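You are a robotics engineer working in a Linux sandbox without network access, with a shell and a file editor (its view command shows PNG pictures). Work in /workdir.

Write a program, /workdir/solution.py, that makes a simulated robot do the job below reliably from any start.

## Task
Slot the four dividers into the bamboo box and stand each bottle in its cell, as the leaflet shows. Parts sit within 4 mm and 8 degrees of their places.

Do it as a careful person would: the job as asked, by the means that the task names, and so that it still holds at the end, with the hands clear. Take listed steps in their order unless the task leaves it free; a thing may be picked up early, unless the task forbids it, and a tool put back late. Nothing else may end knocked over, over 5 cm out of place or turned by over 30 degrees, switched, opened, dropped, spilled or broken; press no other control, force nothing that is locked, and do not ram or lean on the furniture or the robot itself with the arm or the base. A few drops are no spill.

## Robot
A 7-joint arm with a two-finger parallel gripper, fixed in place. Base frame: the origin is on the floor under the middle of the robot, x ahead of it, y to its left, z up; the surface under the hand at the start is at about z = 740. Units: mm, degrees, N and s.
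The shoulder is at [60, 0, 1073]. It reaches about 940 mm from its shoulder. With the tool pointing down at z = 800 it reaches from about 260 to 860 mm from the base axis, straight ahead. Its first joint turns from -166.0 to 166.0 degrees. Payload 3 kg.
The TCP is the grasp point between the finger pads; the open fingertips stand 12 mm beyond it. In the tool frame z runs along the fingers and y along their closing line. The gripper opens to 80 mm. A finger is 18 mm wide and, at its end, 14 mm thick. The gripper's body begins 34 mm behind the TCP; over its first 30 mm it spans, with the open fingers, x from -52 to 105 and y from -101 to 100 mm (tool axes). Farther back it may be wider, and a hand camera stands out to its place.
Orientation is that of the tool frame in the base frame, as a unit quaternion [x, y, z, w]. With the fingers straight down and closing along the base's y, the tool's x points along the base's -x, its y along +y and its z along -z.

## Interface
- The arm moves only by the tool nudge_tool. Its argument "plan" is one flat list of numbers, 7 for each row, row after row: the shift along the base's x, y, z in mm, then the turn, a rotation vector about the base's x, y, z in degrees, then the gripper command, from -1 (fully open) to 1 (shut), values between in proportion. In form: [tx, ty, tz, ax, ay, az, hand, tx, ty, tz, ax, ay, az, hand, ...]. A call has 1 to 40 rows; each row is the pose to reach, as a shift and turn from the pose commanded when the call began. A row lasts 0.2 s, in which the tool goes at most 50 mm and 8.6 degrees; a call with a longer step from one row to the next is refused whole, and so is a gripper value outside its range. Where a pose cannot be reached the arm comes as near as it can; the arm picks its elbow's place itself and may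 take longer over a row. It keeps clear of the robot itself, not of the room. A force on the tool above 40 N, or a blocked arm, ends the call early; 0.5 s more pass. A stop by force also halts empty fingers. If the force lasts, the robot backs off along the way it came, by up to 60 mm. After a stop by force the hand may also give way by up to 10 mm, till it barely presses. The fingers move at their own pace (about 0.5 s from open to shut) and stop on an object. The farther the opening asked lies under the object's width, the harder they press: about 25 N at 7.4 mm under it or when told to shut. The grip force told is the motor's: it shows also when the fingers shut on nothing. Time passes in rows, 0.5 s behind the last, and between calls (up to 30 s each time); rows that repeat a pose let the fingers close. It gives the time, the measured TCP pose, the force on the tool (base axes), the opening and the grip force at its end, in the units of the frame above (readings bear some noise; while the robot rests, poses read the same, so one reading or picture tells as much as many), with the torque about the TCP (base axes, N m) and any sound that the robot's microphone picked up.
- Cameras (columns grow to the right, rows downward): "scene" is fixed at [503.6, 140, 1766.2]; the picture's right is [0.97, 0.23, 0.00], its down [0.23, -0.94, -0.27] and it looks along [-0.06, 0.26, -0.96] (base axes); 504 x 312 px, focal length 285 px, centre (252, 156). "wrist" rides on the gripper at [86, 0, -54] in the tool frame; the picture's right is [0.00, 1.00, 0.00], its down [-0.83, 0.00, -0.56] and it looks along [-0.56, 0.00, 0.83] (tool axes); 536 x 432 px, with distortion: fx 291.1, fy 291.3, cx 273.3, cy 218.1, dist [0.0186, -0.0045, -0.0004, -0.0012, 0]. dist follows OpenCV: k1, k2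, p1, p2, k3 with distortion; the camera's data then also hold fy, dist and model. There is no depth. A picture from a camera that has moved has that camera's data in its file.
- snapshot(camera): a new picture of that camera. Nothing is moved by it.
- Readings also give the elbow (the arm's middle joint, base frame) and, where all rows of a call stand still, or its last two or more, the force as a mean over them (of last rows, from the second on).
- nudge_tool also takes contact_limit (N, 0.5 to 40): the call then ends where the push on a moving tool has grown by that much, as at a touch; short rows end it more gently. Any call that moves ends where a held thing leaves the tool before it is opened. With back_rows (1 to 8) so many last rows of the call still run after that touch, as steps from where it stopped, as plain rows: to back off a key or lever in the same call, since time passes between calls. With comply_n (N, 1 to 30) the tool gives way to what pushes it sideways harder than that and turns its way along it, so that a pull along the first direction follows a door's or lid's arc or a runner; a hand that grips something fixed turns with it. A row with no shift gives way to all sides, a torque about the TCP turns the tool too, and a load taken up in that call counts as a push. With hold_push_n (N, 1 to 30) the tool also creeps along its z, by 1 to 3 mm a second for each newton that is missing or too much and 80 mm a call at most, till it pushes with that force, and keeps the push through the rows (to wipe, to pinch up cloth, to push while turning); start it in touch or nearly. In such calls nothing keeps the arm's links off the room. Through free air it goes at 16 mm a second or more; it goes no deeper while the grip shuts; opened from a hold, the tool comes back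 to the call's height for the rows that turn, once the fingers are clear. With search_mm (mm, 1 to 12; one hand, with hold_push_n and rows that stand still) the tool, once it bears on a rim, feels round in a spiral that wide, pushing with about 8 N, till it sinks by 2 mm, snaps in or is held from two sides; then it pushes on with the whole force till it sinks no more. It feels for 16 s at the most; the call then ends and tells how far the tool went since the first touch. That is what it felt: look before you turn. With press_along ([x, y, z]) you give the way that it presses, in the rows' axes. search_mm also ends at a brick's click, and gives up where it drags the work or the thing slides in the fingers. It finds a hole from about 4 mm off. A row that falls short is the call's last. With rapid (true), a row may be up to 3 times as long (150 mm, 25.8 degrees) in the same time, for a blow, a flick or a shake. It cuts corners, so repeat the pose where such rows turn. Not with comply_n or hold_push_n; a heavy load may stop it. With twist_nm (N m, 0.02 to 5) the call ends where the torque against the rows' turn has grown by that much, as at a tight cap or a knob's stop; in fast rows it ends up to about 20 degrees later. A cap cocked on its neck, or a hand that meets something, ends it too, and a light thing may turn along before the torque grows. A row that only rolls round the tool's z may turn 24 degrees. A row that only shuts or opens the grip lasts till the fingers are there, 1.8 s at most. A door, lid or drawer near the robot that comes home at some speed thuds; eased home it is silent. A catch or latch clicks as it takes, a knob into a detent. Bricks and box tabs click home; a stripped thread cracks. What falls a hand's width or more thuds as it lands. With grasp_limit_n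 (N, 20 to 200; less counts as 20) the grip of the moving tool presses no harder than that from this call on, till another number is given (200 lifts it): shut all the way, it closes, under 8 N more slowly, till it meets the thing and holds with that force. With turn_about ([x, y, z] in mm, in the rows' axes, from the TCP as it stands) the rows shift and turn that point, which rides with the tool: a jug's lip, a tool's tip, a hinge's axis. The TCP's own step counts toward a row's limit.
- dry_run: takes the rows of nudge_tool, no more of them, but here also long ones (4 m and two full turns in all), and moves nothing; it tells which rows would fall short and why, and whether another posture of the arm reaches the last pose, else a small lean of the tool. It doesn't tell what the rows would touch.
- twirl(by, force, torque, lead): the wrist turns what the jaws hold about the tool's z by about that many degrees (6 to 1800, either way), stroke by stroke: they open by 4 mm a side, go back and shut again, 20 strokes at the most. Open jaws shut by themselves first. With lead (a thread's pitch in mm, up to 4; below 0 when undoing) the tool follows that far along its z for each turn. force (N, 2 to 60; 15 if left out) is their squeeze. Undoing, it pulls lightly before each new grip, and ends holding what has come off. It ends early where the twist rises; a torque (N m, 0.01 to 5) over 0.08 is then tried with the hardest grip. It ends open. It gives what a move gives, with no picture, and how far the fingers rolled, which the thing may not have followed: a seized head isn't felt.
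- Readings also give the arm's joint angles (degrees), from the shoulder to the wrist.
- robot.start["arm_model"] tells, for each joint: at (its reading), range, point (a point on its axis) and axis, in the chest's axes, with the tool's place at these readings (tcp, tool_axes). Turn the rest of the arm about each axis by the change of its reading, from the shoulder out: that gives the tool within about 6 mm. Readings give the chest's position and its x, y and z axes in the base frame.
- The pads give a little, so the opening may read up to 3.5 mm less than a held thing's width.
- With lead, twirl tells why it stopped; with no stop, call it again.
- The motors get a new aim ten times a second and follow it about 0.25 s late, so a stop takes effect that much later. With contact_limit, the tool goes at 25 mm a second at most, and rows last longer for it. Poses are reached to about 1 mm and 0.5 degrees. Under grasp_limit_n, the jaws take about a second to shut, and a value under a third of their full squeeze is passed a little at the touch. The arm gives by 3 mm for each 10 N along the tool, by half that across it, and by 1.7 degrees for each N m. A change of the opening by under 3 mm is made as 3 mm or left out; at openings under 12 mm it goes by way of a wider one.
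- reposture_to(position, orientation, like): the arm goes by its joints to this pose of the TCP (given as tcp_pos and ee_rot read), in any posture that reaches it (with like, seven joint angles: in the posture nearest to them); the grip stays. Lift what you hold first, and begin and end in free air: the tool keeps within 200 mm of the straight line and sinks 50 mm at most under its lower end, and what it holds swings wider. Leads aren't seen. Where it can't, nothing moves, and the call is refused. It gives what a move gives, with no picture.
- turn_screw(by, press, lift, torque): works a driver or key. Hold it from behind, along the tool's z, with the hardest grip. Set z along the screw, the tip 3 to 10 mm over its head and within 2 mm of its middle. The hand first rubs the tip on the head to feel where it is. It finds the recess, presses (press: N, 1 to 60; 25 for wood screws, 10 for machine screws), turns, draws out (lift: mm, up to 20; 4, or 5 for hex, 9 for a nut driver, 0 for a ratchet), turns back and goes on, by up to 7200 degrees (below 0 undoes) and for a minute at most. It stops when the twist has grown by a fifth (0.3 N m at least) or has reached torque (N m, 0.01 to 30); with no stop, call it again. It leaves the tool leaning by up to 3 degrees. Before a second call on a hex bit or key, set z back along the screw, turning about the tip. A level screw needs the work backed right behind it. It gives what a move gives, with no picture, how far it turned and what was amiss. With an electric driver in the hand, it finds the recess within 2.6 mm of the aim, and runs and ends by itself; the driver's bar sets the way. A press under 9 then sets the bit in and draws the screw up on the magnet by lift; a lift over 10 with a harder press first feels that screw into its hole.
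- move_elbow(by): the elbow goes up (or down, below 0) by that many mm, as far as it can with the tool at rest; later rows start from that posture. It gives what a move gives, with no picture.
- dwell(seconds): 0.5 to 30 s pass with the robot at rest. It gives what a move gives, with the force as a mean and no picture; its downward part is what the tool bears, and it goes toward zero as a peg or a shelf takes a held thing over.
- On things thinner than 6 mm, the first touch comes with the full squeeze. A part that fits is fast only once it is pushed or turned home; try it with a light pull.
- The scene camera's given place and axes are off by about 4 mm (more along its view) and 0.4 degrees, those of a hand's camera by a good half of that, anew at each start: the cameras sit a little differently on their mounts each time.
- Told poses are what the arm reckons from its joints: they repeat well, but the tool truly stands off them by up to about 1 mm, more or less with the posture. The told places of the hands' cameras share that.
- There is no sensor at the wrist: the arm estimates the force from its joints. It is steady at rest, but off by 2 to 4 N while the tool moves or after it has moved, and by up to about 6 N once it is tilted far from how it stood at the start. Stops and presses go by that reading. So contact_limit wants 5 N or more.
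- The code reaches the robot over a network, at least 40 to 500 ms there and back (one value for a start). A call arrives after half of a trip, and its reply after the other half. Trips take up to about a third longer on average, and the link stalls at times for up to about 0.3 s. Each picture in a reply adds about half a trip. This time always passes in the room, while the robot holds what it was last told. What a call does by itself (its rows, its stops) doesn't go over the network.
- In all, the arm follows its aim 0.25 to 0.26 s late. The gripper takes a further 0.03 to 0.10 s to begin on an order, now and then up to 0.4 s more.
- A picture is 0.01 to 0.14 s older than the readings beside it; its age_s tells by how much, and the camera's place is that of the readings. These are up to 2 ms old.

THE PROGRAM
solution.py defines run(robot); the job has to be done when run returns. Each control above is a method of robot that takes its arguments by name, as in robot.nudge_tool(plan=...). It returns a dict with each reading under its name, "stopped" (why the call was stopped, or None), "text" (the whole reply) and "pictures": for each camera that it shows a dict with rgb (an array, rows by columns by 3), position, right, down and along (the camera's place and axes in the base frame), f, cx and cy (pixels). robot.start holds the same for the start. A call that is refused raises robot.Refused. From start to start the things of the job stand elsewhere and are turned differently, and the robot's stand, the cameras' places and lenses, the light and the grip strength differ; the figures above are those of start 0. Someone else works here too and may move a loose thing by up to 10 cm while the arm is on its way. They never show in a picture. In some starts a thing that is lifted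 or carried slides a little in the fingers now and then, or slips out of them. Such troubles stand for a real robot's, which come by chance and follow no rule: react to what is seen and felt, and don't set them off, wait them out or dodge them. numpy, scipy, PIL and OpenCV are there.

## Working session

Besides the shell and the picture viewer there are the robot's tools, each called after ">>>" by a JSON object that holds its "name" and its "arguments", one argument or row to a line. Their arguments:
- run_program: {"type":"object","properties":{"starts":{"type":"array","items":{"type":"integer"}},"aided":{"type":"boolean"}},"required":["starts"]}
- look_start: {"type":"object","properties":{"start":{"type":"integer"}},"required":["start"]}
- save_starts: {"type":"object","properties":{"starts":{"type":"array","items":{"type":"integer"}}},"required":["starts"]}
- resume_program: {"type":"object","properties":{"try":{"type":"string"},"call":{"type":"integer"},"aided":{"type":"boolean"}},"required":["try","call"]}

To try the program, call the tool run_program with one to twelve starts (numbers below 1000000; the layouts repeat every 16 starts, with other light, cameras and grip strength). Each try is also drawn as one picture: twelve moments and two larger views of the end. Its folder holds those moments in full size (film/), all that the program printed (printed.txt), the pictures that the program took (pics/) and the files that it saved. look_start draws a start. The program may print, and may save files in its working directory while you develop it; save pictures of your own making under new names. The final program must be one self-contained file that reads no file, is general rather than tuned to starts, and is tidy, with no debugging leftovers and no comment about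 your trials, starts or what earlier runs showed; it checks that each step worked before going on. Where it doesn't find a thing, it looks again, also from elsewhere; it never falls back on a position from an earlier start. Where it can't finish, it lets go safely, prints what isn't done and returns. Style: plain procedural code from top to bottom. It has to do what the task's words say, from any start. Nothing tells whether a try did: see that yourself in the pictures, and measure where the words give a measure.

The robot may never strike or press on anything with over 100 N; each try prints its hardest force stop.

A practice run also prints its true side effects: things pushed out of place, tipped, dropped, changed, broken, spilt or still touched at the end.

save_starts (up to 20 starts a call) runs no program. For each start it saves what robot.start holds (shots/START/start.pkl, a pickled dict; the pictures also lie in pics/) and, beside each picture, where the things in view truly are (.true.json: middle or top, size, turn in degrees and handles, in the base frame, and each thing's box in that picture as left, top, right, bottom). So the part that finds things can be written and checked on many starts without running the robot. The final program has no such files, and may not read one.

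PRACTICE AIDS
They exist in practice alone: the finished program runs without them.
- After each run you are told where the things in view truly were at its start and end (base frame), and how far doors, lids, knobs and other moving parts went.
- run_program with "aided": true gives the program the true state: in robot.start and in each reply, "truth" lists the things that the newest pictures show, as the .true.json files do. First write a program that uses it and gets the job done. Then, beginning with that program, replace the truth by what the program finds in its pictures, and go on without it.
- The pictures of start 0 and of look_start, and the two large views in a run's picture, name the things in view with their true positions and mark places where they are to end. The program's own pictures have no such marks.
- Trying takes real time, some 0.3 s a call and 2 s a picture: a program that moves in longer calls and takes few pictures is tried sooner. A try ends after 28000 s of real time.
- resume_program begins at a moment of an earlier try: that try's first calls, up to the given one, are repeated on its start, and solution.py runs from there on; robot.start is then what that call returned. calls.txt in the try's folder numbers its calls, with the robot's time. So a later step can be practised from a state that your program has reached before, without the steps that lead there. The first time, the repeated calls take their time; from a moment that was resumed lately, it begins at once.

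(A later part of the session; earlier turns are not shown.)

```bash
cd /workdir && cat src/1_things.py src/2_sight.py
```

```text
"""Slot four dividers into a bamboo box and stand eight bottles in its cells.

Every thing is modelled as a few blocks. The wrist camera finds a thing roughly
by its colour and exactly by fitting the blocks' edges to the picture. The same
blocks serve to choose grasps that keep the hand clear. Poses are 4 x 4 matrices
in the base frame; a thing's origin is the middle of its foot. Units: mm, degrees.
"""
import itertools
from types import SimpleNamespace

import cv2
import numpy as np
from numpy.linalg import inv, norm
from scipy.ndimage import gaussian_filter, gaussian_filter1d
from scipy.spatial.transform import Rotation


class Trouble(Exception):
    """A step did not work out."""


# ---------------------------------------------------------------- poses

def motion(v):
    """The transform for a shift and a rotation vector, six numbers in all."""
    pose = np.eye(4)
    pose[:3, :3] = Rotation.from_rotvec(np.radians(v[3:])).as_matrix()
    pose[:3, 3] = v[:3]
    return pose


def frame(x=0.0, y=0.0, z=0.0, yaw=0.0):
    return motion([x, y, z, 0, 0, yaw])


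def turn_of(pose):
    return Rotation.from_matrix(pose[:3, :3]).as_rotvec(degrees=True)


def carry(pose, points):
    return np.asarray(points, float) @ pose[:3, :3].T + pose[:3, 3]


def shifted(pose, x=0.0, y=0.0, z=0.0):
    return frame(x, y, z) @ pose


def turned(pose, rotvec):
    """The pose turned about its own origin and the base's axes."""
    result = motion([0, 0, 0, *rotvec]) @ pose
    result[:3, 3] = pose[:3, 3]
    return result


def apart(a, b):
    """Distance and angle between two poses."""
    return norm(a[:3, 3] - b[:3, 3]), norm(turn_of(a @ inv(b)))


def heading(pose):
    return np.degrees(np.arctan2(-pose[0, 1], pose[1, 1]))


def wrap(angle):
    return (angle + 180) % 360 - 180


def hand_pose(x, y, z, yaw, pitch=0.0):
    """Fingers down, camera looking towards yaw; pitch swings the fingertips that way."""
    return frame(x, y, z, yaw) @ motion([0, 0, 0, 0, 180 - pitch, 0])


# ---------------------------------------------------------------- the things

TABLE = 740.0
SHOULDER = np.array([60.0, 0.0, 1073.0])
BOX_FLOOR, BOX_RIM, DIVIDER_HEIGHT = 8.0, 38.0, 46.0
GROOVES_X, GROOVE_Y = (-41.0, 16.0, 57.0), -8.0

# Body length, width and height, cap radius and whole height.
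BOTTLES = {
    "perfume": (46.6, 46.6, 57.6, 11.8, 88.0),
    "cleanser": (46.8, 46.8, 71.7, 11.0, 98.0),
    "foundation": (46.8, 30.5, 61.7, 9.9, 96.0),
    "sunscreen": (46.6, 30.5, 65.4, 10.8, 90.0),
    "cologne": (46.6, 30.4, 51.7, 10.9, 78.0),
    "hair oil": (46.6, 30.4, 49.7, 8.3, 84.0),
    "red polish": (30.4, 30.4, 43.8, 7.0, 80.0),
    "pink polish": (30.4, 30.4, 43.8, 7.2, 80.0),
}

# The leaflet's plan in its order: x, y and yaw in the box, whose name plate faces -y.
# A bottle's labels are on its two y faces.
PLAN = {
    "long divider": (0.0, GROOVE_Y, 0),
    "short divider 1": (GROOVES_X[0], 0.0, 90),
    "short divider 2": (GROOVES_X[1], 0.0, 90),
    "short divider 3": (GROOVES_X[2], 0.0, 90),
    "perfume": (-69.5, 20.5, 0),
    "cleanser": (-12.5, 20.5, 0),
    "foundation": (36.5, 20.5, 90),
    "sunscreen": (77.5, 20.5, 90),
    "cologne": (-69.5, -28.5, 0),
    "hair oil": (-12.5, -28.5, 0),
    "red polish": (36.5, -28.5, 0),
    "pink polish": (77.5, -28.5, 0),
}
DIVIDERS = [name for name in PLAN if name not in BOTTLES]
RACK_SLOTS = {name: frame(0, 60 - 40 * k, 8) for k, name in enumerate(DIVIDERS)}

# How far a fit may take a standing thing from its rough pose: shifts, then turns.
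STANDING = (4, 4, 0.03, 0.01, 0.01, 6)

# Hue, its spread, and the ranges of saturation and brightness, with the table as white.
COLOURS = {
    "perfume": (277, 22, 0.22, 1.1, 0.10, 2),
    "cleanser": (116, 30, 0.15, 0.75, 0.15, 2),
    "foundation": (28, 7, 0.22, 0.62, 0.35, 2),
    "sunscreen": (47, 7, 0.42, 1.1, 0.35, 2),
    "cologne": (220, 15, 0.28, 1.1, 0.10, 2),
    "hair oil": (23, 6, 0.56, 1.1, 0.52, 2),
    "red polish": (-1, 10, 0.55, 1.1, 0.12, 2),
    "pink polish": (-20, 19, 0.14, 0.56, 0.35, 2),
    "box": (36, 8, 0.30, 0.90, 0.15, 2),
    "full rack": (24, 8, 0.55, 1.1, 0.06, 0.72),
    **{name: (23, 7, 0.42, 1.1, 0.06, 2) for name in DIVIDERS},
}

# The sheet leans back on its stand. Its coloured spots, in mm on the sheet: the
# plan view at 0.6 of full size, and some bottles in the other drawings.
SHEET = motion([0, 0, 6, -30, 0, 0])
SHEET_SPOTS = [(name, 100 + 0.6 * PLAN[name][0], 45 + 0.6 * PLAN[name][1] + dy)
               for name in BOTTLES for dy in (-8, 8)]
SHEET_SPOTS += [("perfume", -135, 69), ("cleanser", -108, 62), ("cologne", -140, 51),
                ("hair oil", -112, 45), ("cologne", -78, 143), ("hair oil", -59, 136),
                ("perfume", 131, 231), ("cleanser", 149, 229), ("red polish", 58, 134)]


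def block(x0, x1, y0, y1, z0, z1, radius=0.0):
    """Middle, half sizes and edge radius."""
    return [(x0 + x1) / 2, (y0 + y1) / 2, (z0 + z1) / 2,
            abs(x1 - x0) / 2, abs(y1 - y0) / 2, abs(z1 - z0) / 2, radius]


def spans(half, cuts, width):
    """What is left of -half..half between cuts of that width."""
    ends = [-half] + [c + s * width / 2 for c in cuts for s in (-1, 1)] + [half]
    return list(zip(ends[::2], ends[1::2]))


def build_shapes():
    box = [block(-105.5, 105.5, -56.5, 56.5, 0, BOX_FLOOR)]
    for s in (-1, 1):
        box.append(block(-105.5, 105.5, s * 51, s * 56.5, 0, BOX_RIM))
        box.append(block(s * 100, s * 105.5, -56.5, 56.5, 0, BOX_RIM))
        for width, top in ((6, BOX_RIM - 3.5), (8.7, BOX_RIM)):
            box += [block(a, b, s * 46.5, s * 56.5, 0, top) for a, b in spans(100, GROOVES_X, width)]
            box += [block(s * 95.5, s * 105.5, a, b, 0, top) for a, b in spans(51, [GROOVE_Y], width)]
    half, top = DIVIDER_HEIGHT / 2, DIVIDER_HEIGHT
    short = [block(-50, 50, -2.5, 2.5, half, top)]
    long = [block(-99, 99, -2.5, 2.5, 0, half)]
    for taper, cut in ((0, 3.5), (1.5, 0)):
        short += [block(a + taper, b - taper, -2.5, 2.5, cut, top - 3.5 + cut) for a, b in spans(50, [GROOVE_Y], 6)]
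        long += [block(a + taper, b - taper, -2.5, 2.5, 3.5 - cut, top - cut) for a, b in spans(99, GROOVES_X, 6)]
    shapes = {name: long if name == "long divider" else short for name in DIVIDERS}
    shapes["box"] = box
    shapes["rack"] = [block(-60, 60, -85, 85, 0, 8)] + [
        block(-40, 40, slot[1, 3] + s * 3, slot[1, 3] + s * 8, 0, 20)
        for slot in RACK_SLOTS.values() for s in (-1, 1)]
    shapes["full rack"] = [np.add(b, [*RACK_SLOTS[name][:3, 3], 0, 0, 0, 0])
                           for name in DIVIDERS for b in shapes[name]]
    shapes["leaflet"] = [block(-215, 215, -3, 130, -5, 302)]
    for name, (length, width, body, cap, height) in BOTTLES.items():
        shapes[name] = [block(-length / 2, length / 2, -width / 2, width / 2, 0, body, 4.5),
                        block(-cap, cap, -cap, cap, body, height, cap)]
    return {name: np.array(blocks, float) for name, blocks in shapes.items()}


def finger_blocks(opening):
    steps = ((9, 0, 14, -8, 12), (10, 3, 20, -21, -8), (11, 6, 27, -34, -21))
    return np.array([block(-x, x, s * (opening / 2 + y0), s * (opening / 2 + y1), z0, z1)
                     for x, y0, y1, z0, z1 in steps for s in (-1, 1)])


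def depth_outside(points, blocks):
    """Distance of each point from the nearest block, negative inside."""
    radius = blocks[:, 6]
    q = np.abs(points[:, None] - blocks[:, :3]) - blocks[:, 3:6]
    side = q[..., :2] + radius[:, None]
    side = norm(np.maximum(side, 0), axis=2) + np.minimum(side.max(2), 0) - radius
    q = np.stack([side, q[..., 2]], 2)
    return (norm(np.maximum(q, 0), axis=2) + np.minimum(q.max(2), 0)).min(1)


def edge_samples(blocks):
    """Points along the true edges: place, direction, both face normals, radius, is-cap."""
    rows, axes = [], np.eye(3)
    for b, k, s1, s2 in itertools.product(blocks, range(3), (-1, 1), (-1, 1)):
        half, radius = b[3:6], b[6]
        is_cap = radius >= half[0]
        if is_cap and k != 2:
            continue
        n1, n2 = s1 * axes[(k + 1) % 3], s2 * axes[(k + 2) % 3]
        reach = half[k] - (3 if is_cap else radius + 1.5)
        for t in np.linspace(-reach, reach, max(5 if half[k] == 2.5 else 3, int(reach / 1.6))):
            place = b[:3] + (n1 + n2) * (half - radius) + t * axes[k]
            rows.append([*place, *axes[k], *n1, *n2, radius, is_cap])
    rows = np.array(rows)
    across = 0.3 * (rows[:, 6:9] - rows[:, 9:12])
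    free = np.minimum(depth_outside(rows[:, :3] + across, blocks),
                      depth_outside(rows[:, :3] - across, blocks)) > 0.1
    return rows[free | (rows[:, 12] > 0)]


def surface_points(blocks, step):
    points = []
    for b in blocks:
        grid = np.array(list(itertools.product(
            *[np.linspace(-1, 1, int(np.ceil(2 * h / step)) + 1) for h in b[3:6]])))
        points.append(b[:3] + grid[np.abs(grid).max(1) == 1] * b[3:6])
    return np.vstack(points)


SHAPES = build_shapes()
EDGES = {name: edge_samples(SHAPES[name]) for name in COLOURS}
HAND_POINTS = np.vstack([
    surface_points(np.array([block(-21, 21, -102, 102, -50, -34),
                             block(-52, -21, -19, 19, -50, -34),
                             block(68, 107, -16, 16, -60, -40)]), 8),
    surface_points(np.array([block(-21, 21, -102, 102, -100, -50),
                             block(-52, 107, -19, 19, -90, -60),
                             block(-50, 70, -90, 90, -160, -105),
                             block(-50, 50, -50, 50, -260, -160)]), 25)])


# ---------------------------------------------------------------- pictures

def make_view(picture, camera, hand, opening):
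    """A white-balanced picture with what is known of the camera and the hand."""
    rgb = picture["rgb"].astype(np.float32)
    some = rgb[::4, ::4].reshape(-1, 3)
    top = some.max(1)
    pale = some[(top - some.min(1) <= 0.3 * top) & (top < 253)]
    white = np.median(pale[pale.sum(1) >= np.percentile(pale.sum(1), 55)], axis=0)
    rgb /= np.maximum(white, 1)
    smooth = cv2.GaussianBlur(rgb, (0, 0), 0.6)
    dy, dx = np.gradient(smooth, axis=(0, 1)) / (0.15 + gaussian_filter(rgb.mean(2), 1.5))[..., None]
    slopes = np.dstack([(dx * dx).sum(2), (dx * dy).sum(2), (dy * dy).sum(2)])
    return {"rgb": rgb, "hsv": cv2.cvtColor(smooth, cv2.COLOR_RGB2HSV), "slopes": slopes,
            "camera": camera, "hand": hand, "opening": opening, "tints": {},
            "focal": np.array([picture["f"], picture.get("fy", picture["f"])]),
            "centre": np.array([picture["cx"], picture["cy"]]),
            "dist": picture.get("dist", np.zeros(5))}


def project(view, points, camera=None):
    """Pixel positions of points in the base frame."""
    p = carry(inv(view["camera"] if camera is None else camera), points)
    depth = np.maximum(p[..., 2], 1e-3)
    x, y = np.clip(p[..., 0] / depth, -3, 3), np.clip(p[..., 1] / depth, -3, 3)
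    k1, k2, p1, p2, k3 = view["dist"]
    r2 = x * x + y * y
    gain = 1 + r2 * (k1 + np.minimum(r2, 2) * (k2 + r2 * k3))
    return view["centre"] + view["focal"] * np.stack(
        [x * gain + 2 * p1 * x * y + p2 * (r2 + 2 * x * x),
         y * gain + 2 * p2 * x * y + p1 * (r2 + 2 * y * y)], -1)


def sample(image, pixels):
    """Values at a 2-D array of pixel positions; zero beyond the picture."""
    pixels = pixels.astype(np.float32)
    return cv2.remap(image, pixels[..., 0], pixels[..., 1], cv2.INTER_LINEAR)


def tint(view, name):
    """Two layers: how much each pixel has the thing's colour, and whether it counts."""
    colour = COLOURS[name]
    if colour not in view["tints"]:
        hue, spread, sat0, sat1, val0, val1 = colour
        h, s, v = cv2.split(view["hsv"])
        like = np.exp(-(wrap(h - hue) / spread) ** 4)
        for margin in (s - sat0, sat1 - s, v - val0, val1 - v):
            like *= np.clip(0.5 + margin / 0.1, 0, 1)
        counts = np.ones_like(like)
        for b in finger_blocks(view["opening"]):
            corners = project(view, carry(view["hand"], surface_points([b], 100)))
            cv2.fillConvexPoly(counts, cv2.convexHull(corners.astype(np.int32)), 0)
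        view["tints"][colour] = np.dstack([like * counts, counts])
    return view["tints"][colour]


def hidden(eye, points, pose, blocks, grow):
    """Which points have one of the blocks, grown by so much, between them and the eye."""
    back = inv(pose)
    start = carry(back, eye)
    rays = (carry(back, points) - start)[:, None]
    rays = np.where(np.abs(rays) < 1e-9, 1e-9, rays)
    half = blocks[:, 3:6] + np.reshape(grow, (-1, 1))
    a, b = (blocks[:, :3] - half - start) / rays, (blocks[:, :3] + half - start) / rays
    enter, leave = np.minimum(a, b).max(2), np.maximum(a, b).min(2)
    return ((enter < leave) & (enter < 1) & (leave > 0)).any(1)


def visible_edges(view, name, pose, others):
    """Edge points that the camera sees, in the thing's frame, with their direction, the way
    out of the thing, and whether its colour ends there."""
    edges, blocks = EDGES[name], SHAPES[name]
    eye = view["camera"][:3, 3]
    n1, n2, radius = edges[:, 6:9], edges[:, 9:12], edges[:, 12:13]
    to_eye = carry(inv(pose), eye) - edges[:, :3]
    a, b = (to_eye * n1).sum(1, keepdims=True), (to_eye * n2).sum(1, keepdims=True)
    far = np.hypot(a, b) + 1e-9
    rim = ((a > radius) != (b > radius))[:, 0]
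    crease = ((a > 0) & (b > 0) & (radius == 0))[:, 0]
    outward = (np.abs(b) * n1 + np.abs(a) * n2 + radius * (a * n1 + b * n2) / far) / far
    outward /= norm(outward, axis=1, keepdims=True) + 1e-9
    local = edges[:, :3] + radius * outward
    points = carry(pose, local)
    pixels = project(view, points)
    keep = (rim | crease) & (pixels > 5).all(1) & (pixels < np.array(view["rgb"].shape[1::-1]) - 6).all(1)
    covers = [(pose, blocks, -0.1 - 0.32 * blocks[:, 6]),
              (view["hand"], finger_blocks(view["opening"]), 0.5)]
    covers += [(at, SHAPES[other], 0.8) for other, at in others.items()]
    for at, cover, grow in covers:
        keep[keep] = ~hidden(eye, points[keep], at, cover, grow)
    beyond = 3 * carry(pose, local + 3 * outward)[keep] - 2 * eye
    outline = rim[keep] & (edges[keep, 13] == 0) & ~hidden(eye, beyond, pose, blocks, -0.32 * blocks[:, 6])
    return local[keep], edges[keep, 3:6], outward[keep], outline


# ---------------------------------------------------------------- finding things

def outline_scores(views, name, pose, others, shifts):
    """For each shift of the pose: its colour just inside the outline less that outside."""
    sums = np.zeros((2, len(shifts), 2))
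    for view in views:
        local, _, outward, outline = visible_edges(view, name, pose, others)
        if outline.sum() < 8:
            continue
        stride = 1 + outline.sum() // 60
        local, outward = local[outline][::stride], outward[outline][::stride]
        for side, depth in ((0, -2.5), (0, -7), (1, 4)):
            points = carry(pose, local + depth * outward)
            sums[side] += sample(tint(view, name), project(view, points + shifts[:, None])).sum(1)
    inside, outside = sums[..., 0] / (sums[..., 1] + [[10], [5]])
    return inside - outside


def edge_scores(views, name, pose, others, shifts):
    """For each shift of the pose: how strong the pictures' edges are along the thing's own."""
    total, count = np.zeros(len(shifts)), 10
    for view in views:
        local, direction, _, _ = visible_edges(view, name, pose, others)
        if len(local) == 0:
            continue
        stride = 1 + len(local) // 400
        points = carry(pose, local[::stride])
        along = project(view, carry(pose, (local + direction)[::stride])) - project(view, points)
        x, y = (along / (norm(along, axis=1, keepdims=True) + 1e-9)).T
        slopes = sample(view["slopes"], project(view, points + shifts[:, None]))
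        across = np.sqrt(np.abs((slopes * np.stack([y * y, -2 * x * y, x * x], 1)).sum(2)))
        total += (across / (across + 0.05)).sum(1)
        count += len(points)
    return total / count


def best_pose(score, pose, shift, turn, steps, plane=None):
    """Try a grid of shifts and turns in a plane (level, if none is given).
    Gives the best pose and its score."""
    plane = frame(*pose[:3, 3]) if plane is None else plane
    line = np.linspace(-shift, shift, steps[0])
    shifts = np.array([(x, y, 0) for x in line for y in line]) @ plane[:3, :3].T
    best = (pose, -1.0)
    for angle in np.linspace(-turn, turn, steps[1]) if steps[1] > 1 else [0]:
        trial = plane @ frame(yaw=angle) @ inv(plane) @ pose
        scores = score(trial, shifts)
        if scores.max() > best[1]:
            best = (shifted(trial, *shifts[scores.argmax()]), scores.max())
    return best


def home_in(views, name, pose, others, shift, turn, plane=None):
    """Rough pose of a thing by its colour, within so much of a guess, and the score."""
    def score(trial, shifts):
        return outline_scores(views, name, trial, others, shifts)

    step = min(15 if name in BOTTLES and plane is None else 6, turn)
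    pose, _ = best_pose(score, pose, shift, turn, (11, 2 * int(turn / step) + 1), plane)
    pose, _ = best_pose(score, pose, max(shift / 3, 3), step, (7, 5), plane)
    return best_pose(score, pose, 2, step / 3, (5, 5), plane)


def sweep(views, probes, yaws, count, centre, radius):
    """The best poses round the centre for a pattern of probes: colour, point, weight."""
    line = np.arange(-radius - 200, radius + 200, 5.0)
    xs, ys = np.meshgrid(centre[0] + line, centre[1] + line)
    maps = {}
    for name, z in {(name, point[2]) for name, point, _ in probes}:
        points = np.dstack([xs, ys, np.full_like(xs, TABLE + z)])
        total = sum(sample(tint(view, name), project(view, points)) for view in views)
        maps[name, z] = gaussian_filter(total[..., 0] / np.maximum(total[..., 1], 1), 0.7)
    best, best_yaw = np.zeros_like(xs), np.zeros_like(xs)
    for yaw in yaws:
        cells = np.rint(carry(frame(yaw=yaw), [p[1] for p in probes])[:, 1::-1] / 5).astype(int)
        score = sum(weight * np.roll(maps[name, point[2]], -cell, (0, 1))
                    for (name, point, weight), cell in zip(probes, cells))
        best, best_yaw = np.maximum(score, best), np.where(score > best, yaw, best_yaw)
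    best[np.hypot(xs - centre[0], ys - centre[1]) > radius] = 0
    poses = []
    while len(poses) < count and best.max() > 0.05:
        k = np.unravel_index(best.argmax(), best.shape)
        poses.append(frame(xs[k], ys[k], TABLE, best_yaw[k]))
        best[np.hypot(xs - xs[k], ys - ys[k]) < 35] = 0
    return poses


def likely_poses(views, name, centre, radius):
    """Places on the table where a patch of the thing's colour and shape shows."""
    height = BOTTLES[name][2] - 15 if name in BOTTLES else 7 if name == "box" else 40
    line = np.arange(-160, 161, 5.0)
    points = np.array([(x, y, height) for x in line for y in line])
    depth = depth_outside(points, SHAPES[name])
    probes = []
    for part, weight in ((points[depth < 0], 1), (points[(depth > 20) & (depth < 30)], -0.8)):
        part = part[np.random.default_rng(0).permutation(len(part))[:32]]
        probes += [(name, point, weight / len(part)) for point in part]
    if name in BOTTLES:
        return sweep(views, probes, range(0, 180, 45), 3 + int(radius / 80), centre, radius)
    return sweep(views, probes, range(0, 360, 12), 2, centre, radius)


def find_leaflet(views):
    """Pose of the sheet, from its coloured spots; None if it does not show."""
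    sheet = frame(-100, -22, 0) @ SHEET
    probes = [(name, carry(sheet, (x, 0, z)), 1 / len(SHEET_SPOTS)) for name, x, z in SHEET_SPOTS]

    def score(trial, shifts):
        sums = sum(sample(tint(view, name), project(view, carry(trial, point) + shifts[None]))[0]
                   for view in views for name, point, _ in probes)
        return sums[:, 0] / (sums[:, 1] + 10)

    found = [best_pose(score, pose, 8, 8, (9, 9))
             for pose in sweep(views, probes, range(0, 360, 6), 3, SHOULDER, 1100)]
    pose, value = max(found, key=lambda f: f[1], default=(None, 0))
    return pose @ sheet if value > 0.27 else None


def match_edges(view, name, pose, others, reach):
    """Pair the model's edge points with the picture's edges within reach (pixels)."""
    local, direction, outward, outline = visible_edges(view, name, pose, others)
    if len(local) == 0:
        return local, np.zeros((0, 2)), np.zeros((0, 2)), np.zeros(0)
    pixels = project(view, carry(pose, local))
    along = project(view, carry(pose, local + direction)) - pixels
    along /= norm(along, axis=1, keepdims=True) + 1e-9
    normal = along[:, ::-1] * [1, -1]
    out = project(view, carry(pose, local + outward)) - pixels
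    normal[(normal * out).sum(1) < 0] *= -1
    steps = np.arange(-reach - 2.5, reach + 2.6, 0.5)
    lines = pixels[:, None] + steps[:, None] * normal[:, None]
    lines = np.clip(lines, 1.5, np.array(view["rgb"].shape[1::-1]) - 2.5)
    profile = sum(sample(view["rgb"], lines + k * along[:, None]) for k in (-1.2, 0, 1.2)) / 3
    slope = norm(gaussian_filter1d(profile, 1.5, axis=1, order=1), axis=2)
    slope /= 0.15 + gaussian_filter1d(profile.mean(2), 3, axis=1)
    like = sample(tint(view, name), lines)[..., 0]
    ending = np.clip(np.roll(like, 5, 1) - np.roll(like, -5, 1), 0, 1)
    merit = slope * np.exp(-0.5 * (steps / reach) ** 2) * np.where(outline[:, None], 0.25 + ending, 1)
    merit *= (slope >= np.roll(slope, 1, 1)) & (slope >= np.roll(slope, -1, 1)) & (np.abs(steps) <= reach)
    row, k = np.arange(len(local)), np.clip(merit.argmax(1), 1, len(steps) - 2)
    before, peak, after = (slope[row, k + d] for d in (-1, 0, 1))
    offset = steps[k] + np.clip(0.25 * (before - after) / np.minimum(before - 2 * peak + after, -1e-9), -1, 1)
    weight = np.clip((peak - 0.008) / 0.035, 0, 1) * (merit[row, k] > 0)
    return local, pixels + offset[:, None] * normal, normal, weight


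def fit(views, name, pose, others, leeway, reaches=(5, 3.5, 2.5, 2), mount_leeway=None, pivot=(0, 0, 0)):
    """Fit the thing's edges to the pictures. leeway says how far the pose may be off in each
    of its own six directions; with mount_leeway the camera's mount is fitted as well.
    Gives the pose, the share of edge points that agree, and the mount's change."""
    spread = np.array([*leeway, *(mount_leeway or ())], float)
    cameras = [view["camera"] for view in views]
    x = np.zeros(len(spread))

    def unpack(x):
        return pose @ frame(*pivot) @ motion(x[:6]) @ inv(frame(*pivot)), motion(x[6:]) if mount_leeway else np.eye(4)

    def errors(x):
        at, mount = unpack(x)
        return np.concatenate([((project(view, carry(at, local), camera @ mount) - found) * normal).sum(1)
                               for view, camera, (local, found, normal, _) in zip(views, cameras, matches)])

    for reach in reaches:
        at, mount = unpack(x)
        matches = [match_edges({**view, "camera": camera @ mount}, name, at, others, reach)
                   for view, camera in zip(views, cameras)]
        strength = np.concatenate([m[3] for m in matches])
        error = errors(x)
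        slopes = np.array([errors(x + 1e-3 * e) - error for e in np.eye(len(x))]).T / 1e-3
        step = np.zeros(len(x))
        for scale in (0.6, 0.4, 0.25, 0.25):
            weight = strength / (1 + ((error + slopes @ step) / (scale * reach)) ** 2) ** 2
            step = -np.linalg.solve(slopes.T @ (slopes * weight[:, None]) + np.diag(spread ** -2),
                                    slopes.T @ (weight * error) + x / spread ** 2)
        x = x + step
    agree = (np.abs(errors(x)) < 1.1) & (strength > 0.3)
    at, mount = unpack(x)
    return at, agree.sum() / (len(agree) + 5), mount


def refit(views, name, guess, others, leeway, shift, turn, plane=None):
    """Fit from the guess and from the best pose of a fine grid round it, so that a neighbouring
    edge is not taken for the right one. Gives the pose and the share of edges that agree."""
    def score(trial, shifts):
        return edge_scores(views, name, trial, others, shifts)

    turn_step = 4 if name in BOTTLES else 1
    grid, _ = best_pose(score, guess, shift, turn, (2 * shift + 1, 2 * int(turn / turn_step) + 1), plane)
    fits = [fit(views, name, start, others, leeway)[:2] for start in (guess, grid)]
    return max(fits, key=lambda f: f[1] * score(f[0], np.zeros((1, 3)))[0])


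def label_sides(views, name, pose, others):
    """A square bottle's pose, given a quarter turn if its labels are on the x faces."""
    width, body = BOTTLES[name][1:3]
    patch = [(x, width / 2, 0.55 * body + z) for x in (-5, 0, 5) for z in (-4, 0, 4)]
    vote = 0
    for view, quarter in itertools.product(views, range(4)):
        face = pose @ frame(yaw=90 * quarter)
        eye, points = view["camera"][:3, 3], carry(face, patch)
        facing = (eye - points[4]) @ face[:3, 1] / norm(eye - points[4])
        seen = ~np.any([hidden(eye, points, at, SHAPES[other], 2) for other, at in others.items()], 0)
        like, counts = sample(tint(view, name), project(view, points)[None])[0].T
        vote += (-1) ** quarter * max(facing - 0.1, 0) * ((0.4 * counts - like) * seen).sum()
    return pose @ frame(yaw=90) if vote < 0 else pose


def settle(views, name, guess, others, shift, turn):
    """Pose of a thing that stands near the guess, and how well it agrees with the pictures."""
    pose, score = home_in(views, name, guess, others, shift, turn)
    pose, share = refit(views, name, pose, others, STANDING, *((3, 12) if name in BOTTLES else (6, 1)))
    if name in BOTTLES and BOTTLES[name][0] == BOTTLES[name][1]:
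        pose = label_sides(views, name, pose, others)
    return pose, score * share


def search(views, name, others, centre=SHOULDER, radius=960):
    """Best pose of a standing thing within the radius, and how well it agrees."""
    found = [(None, 0)]
    for guess in likely_poses(views, name, centre, radius):
        if name in BOTTLES:
            if elbow_room(guess, others) > 8:
                found.append(settle(views, name, guess, others, 15, 90))
        else:
            found.append(settle(views, name, guess, others, 25, 18))
    pose, quality = max(found, key=lambda f: f[1])
    if name == "box" and quality > 0:
        pose = max((fit(views, name, pose @ frame(yaw=yaw), others, STANDING) for yaw in (0, 180)),
                   key=lambda f: f[1])[0]
    return pose, quality


def elbow_room(pose, others):
    """How far a spot on the table is from the other things."""
    column = pose[:3, 3] + [[0, 0, 4], [0, 0, 35]]
    return min((depth_outside(carry(inv(at), column), SHAPES[other]).min()
                for other, at in others.items()), default=1000)
```

```bash
cd /workdir && cat src/3_arm.py src/4_job.py
```

```text
# ---------------------------------------------------------------- the arm

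CRUISE = TABLE + 210


def bearing(pose):
    """Distance and direction of a pose from the shoulder, seen from above."""
    x, y = pose[:2, 3] - SHOULDER[:2]
    return np.hypot(x, y), np.degrees(np.arctan2(y, x))


def roll_of(hand):
    """The wrist's roll for a pose; its joint turns freely from about -119 to 209."""
    return wrap(heading(hand) - bearing(hand)[1] - 45) + 45


def reachable(hand):
    axis = hand[:3, 2]
    arm = hand[:3, 3] - 207 * axis - SHOULDER
    stretch = np.hypot(arm @ axis, norm(np.cross(arm, axis)) - 88)
    return 260 < stretch < (713 if abs(roll_of(hand) - 45) < 164 else 660)


def cruising(hand):
    return shifted(hand, z=max(CRUISE - hand[2, 3], 0))


def gaps(job, hand, opening):
    """The least distance between the hand and each thing near it."""
    points = carry(hand, np.vstack([HAND_POINTS, surface_points(finger_blocks(opening), 5)]))
    result = {"table": points[:, 2].min() - TABLE}
    for name, pose in job.poses.items():
        local, blocks = carry(inv(pose), points), SHAPES[name]
        low, high = (blocks[:, :3] - blocks[:, 3:6]).min(0), (blocks[:, :3] + blocks[:, 3:6]).max(0)
        near = local[((local > low - 20) & (local < high + 20)).all(1)]
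        if len(near):
            result[name] = depth_outside(near, blocks).min()
    return result


def drawn_in(job, hand):
    """The pose at cruising height, near enough to the robot for the hand to turn freely."""
    hand = cruising(hand)
    sheet = job.poses.get("leaflet")
    while bearing(hand)[0] > 700 or (
            sheet is not None and bearing(hand)[0] > 400 and carry(inv(sheet), hand[:3, 3])[1] > -190):
        hand = shifted(hand, *(10 * (SHOULDER[:2] - hand[:2, 3]) / bearing(hand)[0]))
    return hand


def take_reading(job, reading):
    job.reading = reading
    job.hand = frame(*reading["tcp_pos"])
    job.hand[:3, :3] = Rotation.from_quat(reading["ee_rot"]).as_matrix()


def step_between(a, b):
    return np.array([*(b[:3, 3] - a[:3, 3]), *turn_of(b @ inv(a))])


def stepped(pose, step):
    return shifted(turned(pose, step[3:]), *step[:3])


def nudge(job, rows, **options):
    """Send rows. The next ones start from job.aim, which follows the noisy readings only part way."""
    plan = [float(value) for row in rows for value in (*row, 1 - job.opening / 40)]
    take_reading(job, job.robot.nudge_tool(plan=plan, **options))
    aim = stepped(job.aim, rows[-1])
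    miss = step_between(aim, job.hand)
    job.aim = job.hand if job.reading["stopped"] or norm(miss) > 2.5 else stepped(aim, 0.35 * miss)
    dbg('move', np.round(rows[-1], 1), 'err', vec(inv(aim) @ job.hand), 'F', job.reading['force'], job.reading['ft_torque'], 'w', job.reading['width'], (job.reading['stopped'] or '')[:60]) #dbg
    if job.held and job.reading["width"] < job.held_width - 2.5:
        job.held = None
        raise Trouble("it slipped out of the fingers")


def set_opening(job, opening):
    job.opening = opening
    nudge(job, [np.zeros(6)])


def move(job, target, pace=30):
    """Go straight to the target through free air, by about pace mm a row."""
    step = step_between(job.aim, target)
    count = min(int(max(norm(step[:3]) / pace, norm(step[3:]) / 5.5)) + 1, 40)
    shares = np.arange(1, count + 1) / count
    nudge(job, np.outer(shares ** 2 * (3 - 2 * shares), step))
    distance, angle = apart(job.hand, target)
    if job.reading["stopped"] or distance > 8 or angle > 5:
        raise Trouble(f"the arm did not get there ({job.reading['stopped'] or 'out of reach'})")


def feel_down(job, target, pace, sway=(0, 0, 0)):
    """Go gently to the target, swaying to and fro on the way. False if a touch stopped it."""
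    step = step_between(job.aim, target)
    count = min(int(norm(step[:3]) / pace) + 1, 40)
    rows = np.outer(np.arange(1, count + 1) / count, step)
    rows[:-1, :3] += np.outer(np.sin(np.arange(1, count) * np.pi / 3), sway)
    nudge(job, rows, contact_limit=6)
    return not job.reading["stopped"]


def rise(job):
    if job.hand[2, 3] < CRUISE - 5:
        move(job, cruising(job.hand))


def travel(job, target):
    """Up, over everything and round within the wrist's range, to a pose at cruising height."""
    rise(job)
    joint = -job.reading["joint angles"][6]
    roll = joint + wrap(roll_of(job.hand) - joint)
    turn = roll_of(target) - roll + wrap(bearing(target)[1] - bearing(job.hand)[1])
    stops = []
    if abs(turn) > 12 or apart(job.hand, target)[0] > 120:
        first, last = drawn_in(job, job.hand), drawn_in(job, target)
        count = int(abs(turn) / 150) + 1
        stops = [first] + [shifted(turned(first, [0, 0, turn * k / count]),
                                   *((last - first)[:3, 3] * k / count)) for k in range(1, count)] + [last]
    for stop in stops + [target]:
        distance, angle = apart(job.hand, stop)
        if distance > 3 or angle > 1.5:
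            move(job, stop)


# ---------------------------------------------------------------- looking round

def camera_of(picture):
    pose = frame(*picture["position"])
    axes = np.array([picture["right"], picture["down"], picture["along"]]).T
    pose[:3, :3] = Rotation.from_matrix(axes).as_matrix()
    return pose


def look(job):
    picture = job.robot.snapshot(camera="wrist")["pictures"]["wrist"]
    job.hand = camera_of(picture) @ inv(job.told_mount)
    if job.held:
        job.poses[job.held] = job.hand @ job.in_hand
    return make_view(picture, job.hand @ job.mount, job.hand, job.reading["width"])


def without(job, *names):
    return {name: pose for name, pose in job.poses.items() if name not in names}


def set_pose(job, name, pose):
    """Note where a thing is; what stands in the box goes along with it."""
    if name == "box":
        for part in job.placed:
            job.poses[part] = pose @ inv(job.poses["box"]) @ job.poses[part]
    job.poses[name] = pose


def loose_things(job):
    return [name for name in ("box", *BOTTLES) if name not in job.placed and name != job.held]


def survey(job):
    """Find the things from high up; if one does not show, look again from other places."""
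    missing = [name for name in ("leaflet", "rack") if name not in job.poses] + loose_things(job)
    job.poses.update({name: shifted(job.poses[name], z=-1000) for name in missing[1:] if name in BOTTLES and name in job.poses})
    for radius, height, roll, fan in ((400, 390, 0, (-32, 0, 32)), (560, 340, 35, (55, 18, -18, -55)),
                                      (330, 400, -35, (-75, -45, -15, 15, 45, 75))):
        views = []
        for angle in job.ahead + np.array(fan):
            spot = carry(frame(*SHOULDER[:2], TABLE, angle), (radius, 0, height))
            travel(job, hand_pose(*spot, angle + roll, -6))
            views.append(look(job))
        for name in list(missing):
            if name == "leaflet":
                pose = find_leaflet(views)
            else:
                pose, quality = search(views, "full rack" if name == "rack" else name, without(job, name))
                dbg('survey', name, round(quality, 2), err(name, pose)) #dbg
                pose = pose if quality > 0.2 else None
            if pose is not None:
                set_pose(job, name, pose)
                missing.remove(name)
        if not missing:
            return views
    raise Trouble("cannot find: " + ", ".join(missing))


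def calibrate(job):
    """Survey the table, and measure how the camera sits on the hand from views of the box."""
    for _ in range(3):
        views = survey(job)
        box, others = job.poses["box"], without(job, "box")
        close = []
        for roll, pitch in ((-60, 0), (45, -18), (150, 0)):
            hand = hand_pose(*box[:3, 3], bearing(box)[1] + roll, pitch) @ frame(25, 0, -225)
            travel(job, drawn_in(job, hand))
            close.append(look(job))
        box, _ = home_in(close, "box", box, others, 10, 4)
        fits = [fit(views + close, "box", box @ frame(yaw=yaw), others, STANDING, (8, 6, 4, 2.5, 2, 2),
                    (4, 4, 4, 0.4, 0.4, 0.4)) for yaw in (0, 180)]
        box, share, change = max(fits, key=lambda f: f[1])
        for view in views + close:
            view["camera"] = view["camera"] @ change
        shares = [fit([view], "box", box, others, STANDING, (2,))[1] for view in close]
        dbg('calibrate', [round(f[1], 2) for f in fits], np.round(shares, 2), vec(change), err('box', box)) #dbg
        if min(share, *shares) > 0.7:
            job.mount = job.mount @ change
            job.poses["box"] = box
            job.poses["rack"] = refit(views, "full rack", job.poses["rack"], without(job, "rack"), STANDING, 7, 1)[0]
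            job.poses.update({name: job.poses["rack"] @ slot for name, slot in RACK_SLOTS.items()})
            for name in BOTTLES:
                job.poses[name] = settle(views, name, job.poses[name], without(job, name), 8, 45)[0]
            return
    raise Trouble("the views of the box do not agree")


def follow_changes(job, view):
    """Note loose things that have been moved. False if one is gone from the picture."""
    complete = True
    for name in loose_things(job):
        old = job.poses[name]
        others = without(job, name, *(job.placed if name == "box" else ()))
        shows = visible_edges(view, name, old, without(job, name))[3].sum() > (120 if name == "box" else 35)
        there = home_in([view], name, old, without(job, name), 5, 4)[1] if shows else 0
        if there > 0.45:
            continue
        pose, quality = search([view], name, others, old[:2, 3], 130)
        if quality > (max(0.25, there) if shows else 0.45):
            if apart(pose, old)[0] > 5: dbg('moved', name, apart(pose, old), round(quality, 2), round(there, 2), err(name, pose)) #dbg
            set_pose(job, name, pose)
        elif shows and there < 0.15:
            dbg('gone', name, round(quality, 2), round(there, 2)) #dbg
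            complete = False
    return complete


# ---------------------------------------------------------------- choosing a grasp

def thickness(name):
    return 2 * BOTTLES[name][3] if name in BOTTLES else 5.0


def seats_of(name):
    """The poses in the box that the leaflet allows."""
    x, y, yaw = PLAN[name]
    return [frame(x, y, BOX_FLOOR, yaw + turn) for turn in ((0, 180) if name in BOTTLES else (0,))]


def grasps_of(name):
    """Poses of the hand in the thing's frame, each with a cost. Bottles go by the cap, dividers
    by the top edge, clear of the notches and best so that the camera looks down on one end."""
    if name in BOTTLES:
        return [(hand_pose(0, 0, BOTTLES[name][4] - 9, yaw, pitch), 0)
                for yaw in range(0, 360, 15) for pitch in (0, 10, -10, 20, -20, 28, -28)]
    spots = ((36, 180, 0), (-23, 0, 0)) if name == "long divider" else (
        (-25, 180, 0), (9, 180, 1.5), (25, 180, 4), (9, 0, 0))
    return [(hand_pose(x, 0, DIVIDER_HEIGHT - 7, yaw, pitch), cost)
            for x, yaw, cost in spots for pitch in (0, 8, -8, 15, -15, 22, -22, 30, -30)]


def strain(hand):
    """How awkward a pose is for the arm; infinite where it is out of reach."""
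    if not (reachable(hand) and reachable(cruising(hand))):
        return np.inf
    return np.degrees(np.arccos(min(-hand[2, 2], 1))) / 4 + max(abs(roll_of(hand) - 45) - 140, 0) / 5


def choose_grasp(job, name, goals, ignore=()):
    """The best grasp and goal, with the hand clear at both ends; None if there is none."""
    options = []
    for (grasp, cost), goal in itertools.product(grasps_of(name), goals):
        ends = job.poses[name] @ grasp, goal @ grasp
        cost += sum(strain(hand) + abs(roll_of(hand) - 45) / 300 for hand in ends)
        options.append((cost, grasp, goal, ends))
    best, lowest = None, np.inf
    for cost, grasp, goal, ends in sorted(options, key=lambda option: option[0]):
        if cost >= lowest:
            break
        room = min(room_for(job, ends[0], thickness(name) + 22, name, *ignore),
                   room_for(job, ends[1], max(thickness(name) + 7, 14), name, *ignore))
        cost += max((12 if name in BOTTLES else 5.5) - room, 0)
        if room > 3 and cost < lowest:
            best, lowest = (grasp, goal), cost
    return best


def room_for(job, hand, opening, *ignore):
    return min(gap for name, gap in gaps(job, hand, opening).items() if name not in ignore)


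def free_spots(job, name):
    """Clear places amid the things, and so on the table, where a bottle can wait."""
    others = without(job, name)
    hull = cv2.convexHull(np.array([pose[:2, 3] for pose in job.poses.values()] + job.known_table, np.float32))
    spots = [frame(x, y, TABLE) for x in range(-300, 900, 25) for y in range(-800, 800, 25)
             if cv2.pointPolygonTest(hull, (x, y), False) >= 0 and 380 < bearing(frame(x, y))[0] < 740]
    fixed = {other: pose for other, pose in others.items() if other not in BOTTLES}
    spots.sort(key=lambda spot: -min(elbow_room(spot, others), elbow_room(spot, fixed) - 45, 70)
               + apart(spot, job.poses[name])[0] / 100)
    return [turned(spot, [0, 0, yaw]) for spot in spots[:3] if elbow_room(spot, others) > 45
            for yaw in (0, 90, 180, 270)]


# ---------------------------------------------------------------- picking and placing

def measure(job, view, name):
    """Fit a thing that is about to be touched. False if it is not where it was thought to be."""
    others = without(job, name)
    if name in BOTTLES:
        pose, quality = settle([view], name, job.poses[name], others, 8, 45)
    else:
        pose, quality = refit([view], name, job.poses[name], others, STANDING, 7, 1)
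    dbg('measure', name, round(quality, 2), err(name, pose)) #dbg
    found = quality > (0.2 if name in BOTTLES else 0.55)
    if found:
        set_pose(job, name, pose)
    return found


def pick(job, name, goals):
    """Take the thing so that it can go to one of the goals, and lift it. Gives that goal."""
    for _ in range(5):
        choice = choose_grasp(job, name, goals())
        if choice is None:
            return None
        grasp, goal = choice
        before = job.poses[name]
        dbg('grasp', name, vec(inv(hand_pose(0, 0, 0, heading(grasp))) @ grasp), round(heading(grasp)), 'rolls', round(roll_of(before @ grasp)), round(roll_of(goal @ grasp))) #dbg
        if job.opening < 80:
            rise(job)
            set_opening(job, 80)
        travel(job, cruising(before @ grasp))
        view = look(job)
        if not (follow_changes(job, view) and measure(job, view, name)):
            survey(job)
            continue
        if apart(job.poses[name], before)[0] > 12 or apart(job.poses[name], before)[1] > 12:
            continue
        if room_for(job, job.poses[name] @ grasp, thickness(name) + 22, name) < 1:
            continue
        job.opening = thickness(name) + 22
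        move(job, shifted(job.poses[name] @ grasp, z=42))
        if not measure(job, look(job), name) or apart(job.poses[name], before)[1] > 25:
            continue
        hand = job.poses[name] @ grasp
        move(job, shifted(hand, z=28))
        if not feel_down(job, hand, 5):
            continue
        job.in_hand = inv(job.hand) @ job.poses[name]
        set_opening(job, 0)
        dbg('shut', job.reading['width'], job.reading['gripper_force'], job.reading['force']) #dbg
        if not -5 < job.reading["width"] - thickness(name) < 3 or job.reading["width"] < 1:
            set_opening(job, thickness(name) + 22)
            continue
        job.held, job.held_width = name, job.reading["width"]
        view = look(job); measure_held(job, view) #dbg
        move(job, shifted(job.aim, z=30), pace=6)
        rise(job)
        return goal
    raise Trouble("it could not be grasped")


def measure_held(job, view):
    """Find how the held thing sits in the fingers."""
    name = job.held
    others = without(job, name)
    guess = job.poses[name]
    pivot = inv(job.in_hand)[:3, 3]
    leeway = (1.5, 1.5, 1.5, 2, 2, 5) if name in BOTTLES else (1.5, 1, 0.5, 0.7, 0.4, 1)
    pose, share, _ = fit([view], name, guess, others, leeway, (9, 6, 4, 2.5, 2), pivot=pivot)
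    if share < 0.6:
        jaws = job.hand @ motion([0, 0, 0, 90, 0, 0])
        guess, _ = home_in([view], name, guess, others, 10, 18, jaws)
        if name in BOTTLES:
            guess, _ = home_in([view], name, guess, others, 2, 30, guess)
        again = fit([view], name, guess, others, leeway, (9, 6, 4, 2.5, 2), pivot=pivot)
        pose, share, _ = max((pose, share, _), again, key=lambda f: f[1])
    dbg('held', name, round(share, 2), 'change', vec(inv(job.in_hand @ frame(*pivot)) @ inv(job.hand) @ pose @ frame(*pivot)), err(name, pose)) #dbg
    job.poses[name], job.in_hand = pose, inv(job.hand) @ pose


def lower(job, goal):
    """Lower the held thing to the goal. A divider sways lengthwise to find the grooves.
    True if it got all the way."""
    if job.held in BOTTLES:
        stages = [(40, 4, 0), (8, 5, 0), (-4, 2, 0)]
    else:
        stages = [(34, 2.5, 0), (26.5, 0.43, 1.3), (6, 3, 0), (-5, 1.5, 0)]
    for height, pace, sway in stages:
        if not feel_down(job, shifted(goal, z=height) @ inv(job.in_hand), pace, sway * goal[:3, 0]):
            break
    return (job.hand @ job.in_hand)[2, 3] - goal[2, 3] < 3


def place(job, goal_now):
    """Stand the held thing at its goal and let go."""
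    name = job.held
    entry = 30 if name == "long divider" else 46
    travel(job, cruising(goal_now() @ inv(job.in_hand)))
    view = look(job)
    measure_held(job, view)
    follow_changes(job, view)
    measure(job, view, "box")
    travel(job, cruising(goal_now() @ inv(job.in_hand)))
    for attempt in range(3):
        move(job, shifted(goal_now(), z=entry + 14) @ inv(job.in_hand), pace=15)
        view = look(job)
        measure_held(job, view)
        measure(job, view, "box")
        move(job, shifted(goal_now(), z=entry + 8) @ inv(job.in_hand), pace=3)
        if lower(job, goal_now()):
            break
        view = look(job) #dbg
    view = look(job); measure_held(job, view); measure(job, view, 'box'); dbg('seat', vec(inv(goal_now()) @ job.poses[name])) #dbg
    job.poses[name] = goal_now()
    job.held = None
    set_opening(job, max(thickness(name) + 7, 14))
    move(job, shifted(job.aim, z=35), pace=10)
    job.opening = 80
    rise(job)


def transfer(job, name, goals):
    """Move a thing to one of the goals; False if no grasp serves."""
    goal = pick(job, name, goals)
    if goal is None:
        return False
    index = int(np.argmin([sum(apart(goal, other)) for other in goals()]))
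    place(job, lambda: goals()[index])
    return True


def put_aside(job, name):
    spots = free_spots(job, name)
    if not transfer(job, name, lambda: spots):
        raise Trouble(f"the {name} cannot be put aside")


def put_in(job, name):
    def goals():
        return [job.poses["box"] @ seat for seat in seats_of(name)]

    for _ in range(5):
        if transfer(job, name, goals):
            job.placed.append(name)
            look(job) #dbg
            return
        movable = [other for other in loose_things(job) if other not in ("box", name)]
        choice = choose_grasp(job, name, goals(), movable)
        if choice is not None:
            near = [gaps(job, pose @ choice[0], thickness(name) + 22) for pose in (job.poses[name], choice[1])]
            put_aside(job, min(movable, key=lambda other: min(g.get(other, 99) for g in near)))
        elif name in BOTTLES:
            put_aside(job, name)
        else:
            break
    raise Trouble(f"no grasp serves for the {name}")


def run(robot):
    job = SimpleNamespace(robot=robot, poses={}, placed=[], held=None, opening=80, known_table=[])
    take_reading(job, robot.start)
    job.aim = job.hand
    job.mount = job.told_mount = inv(job.hand) @ camera_of(robot.start["pictures"]["wrist"])
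    scene = camera_of(robot.start["pictures"]["scene"])
    job.ahead = bearing(scene @ frame(z=(TABLE - scene[2, 3]) / scene[2, 2]))[1]
    try:
        calibrate(job)
        job.known_table = [pose[:2, 3] for pose in job.poses.values()]
        for name in PLAN:
            dbg('=====', name) #dbg
            put_in(job, name)
    except (Trouble, robot.Refused) as trouble:
        print("Stopped:", trouble)
    print("Not done:", ", ".join(name for name in PLAN if name not in job.placed) or "nothing")
```

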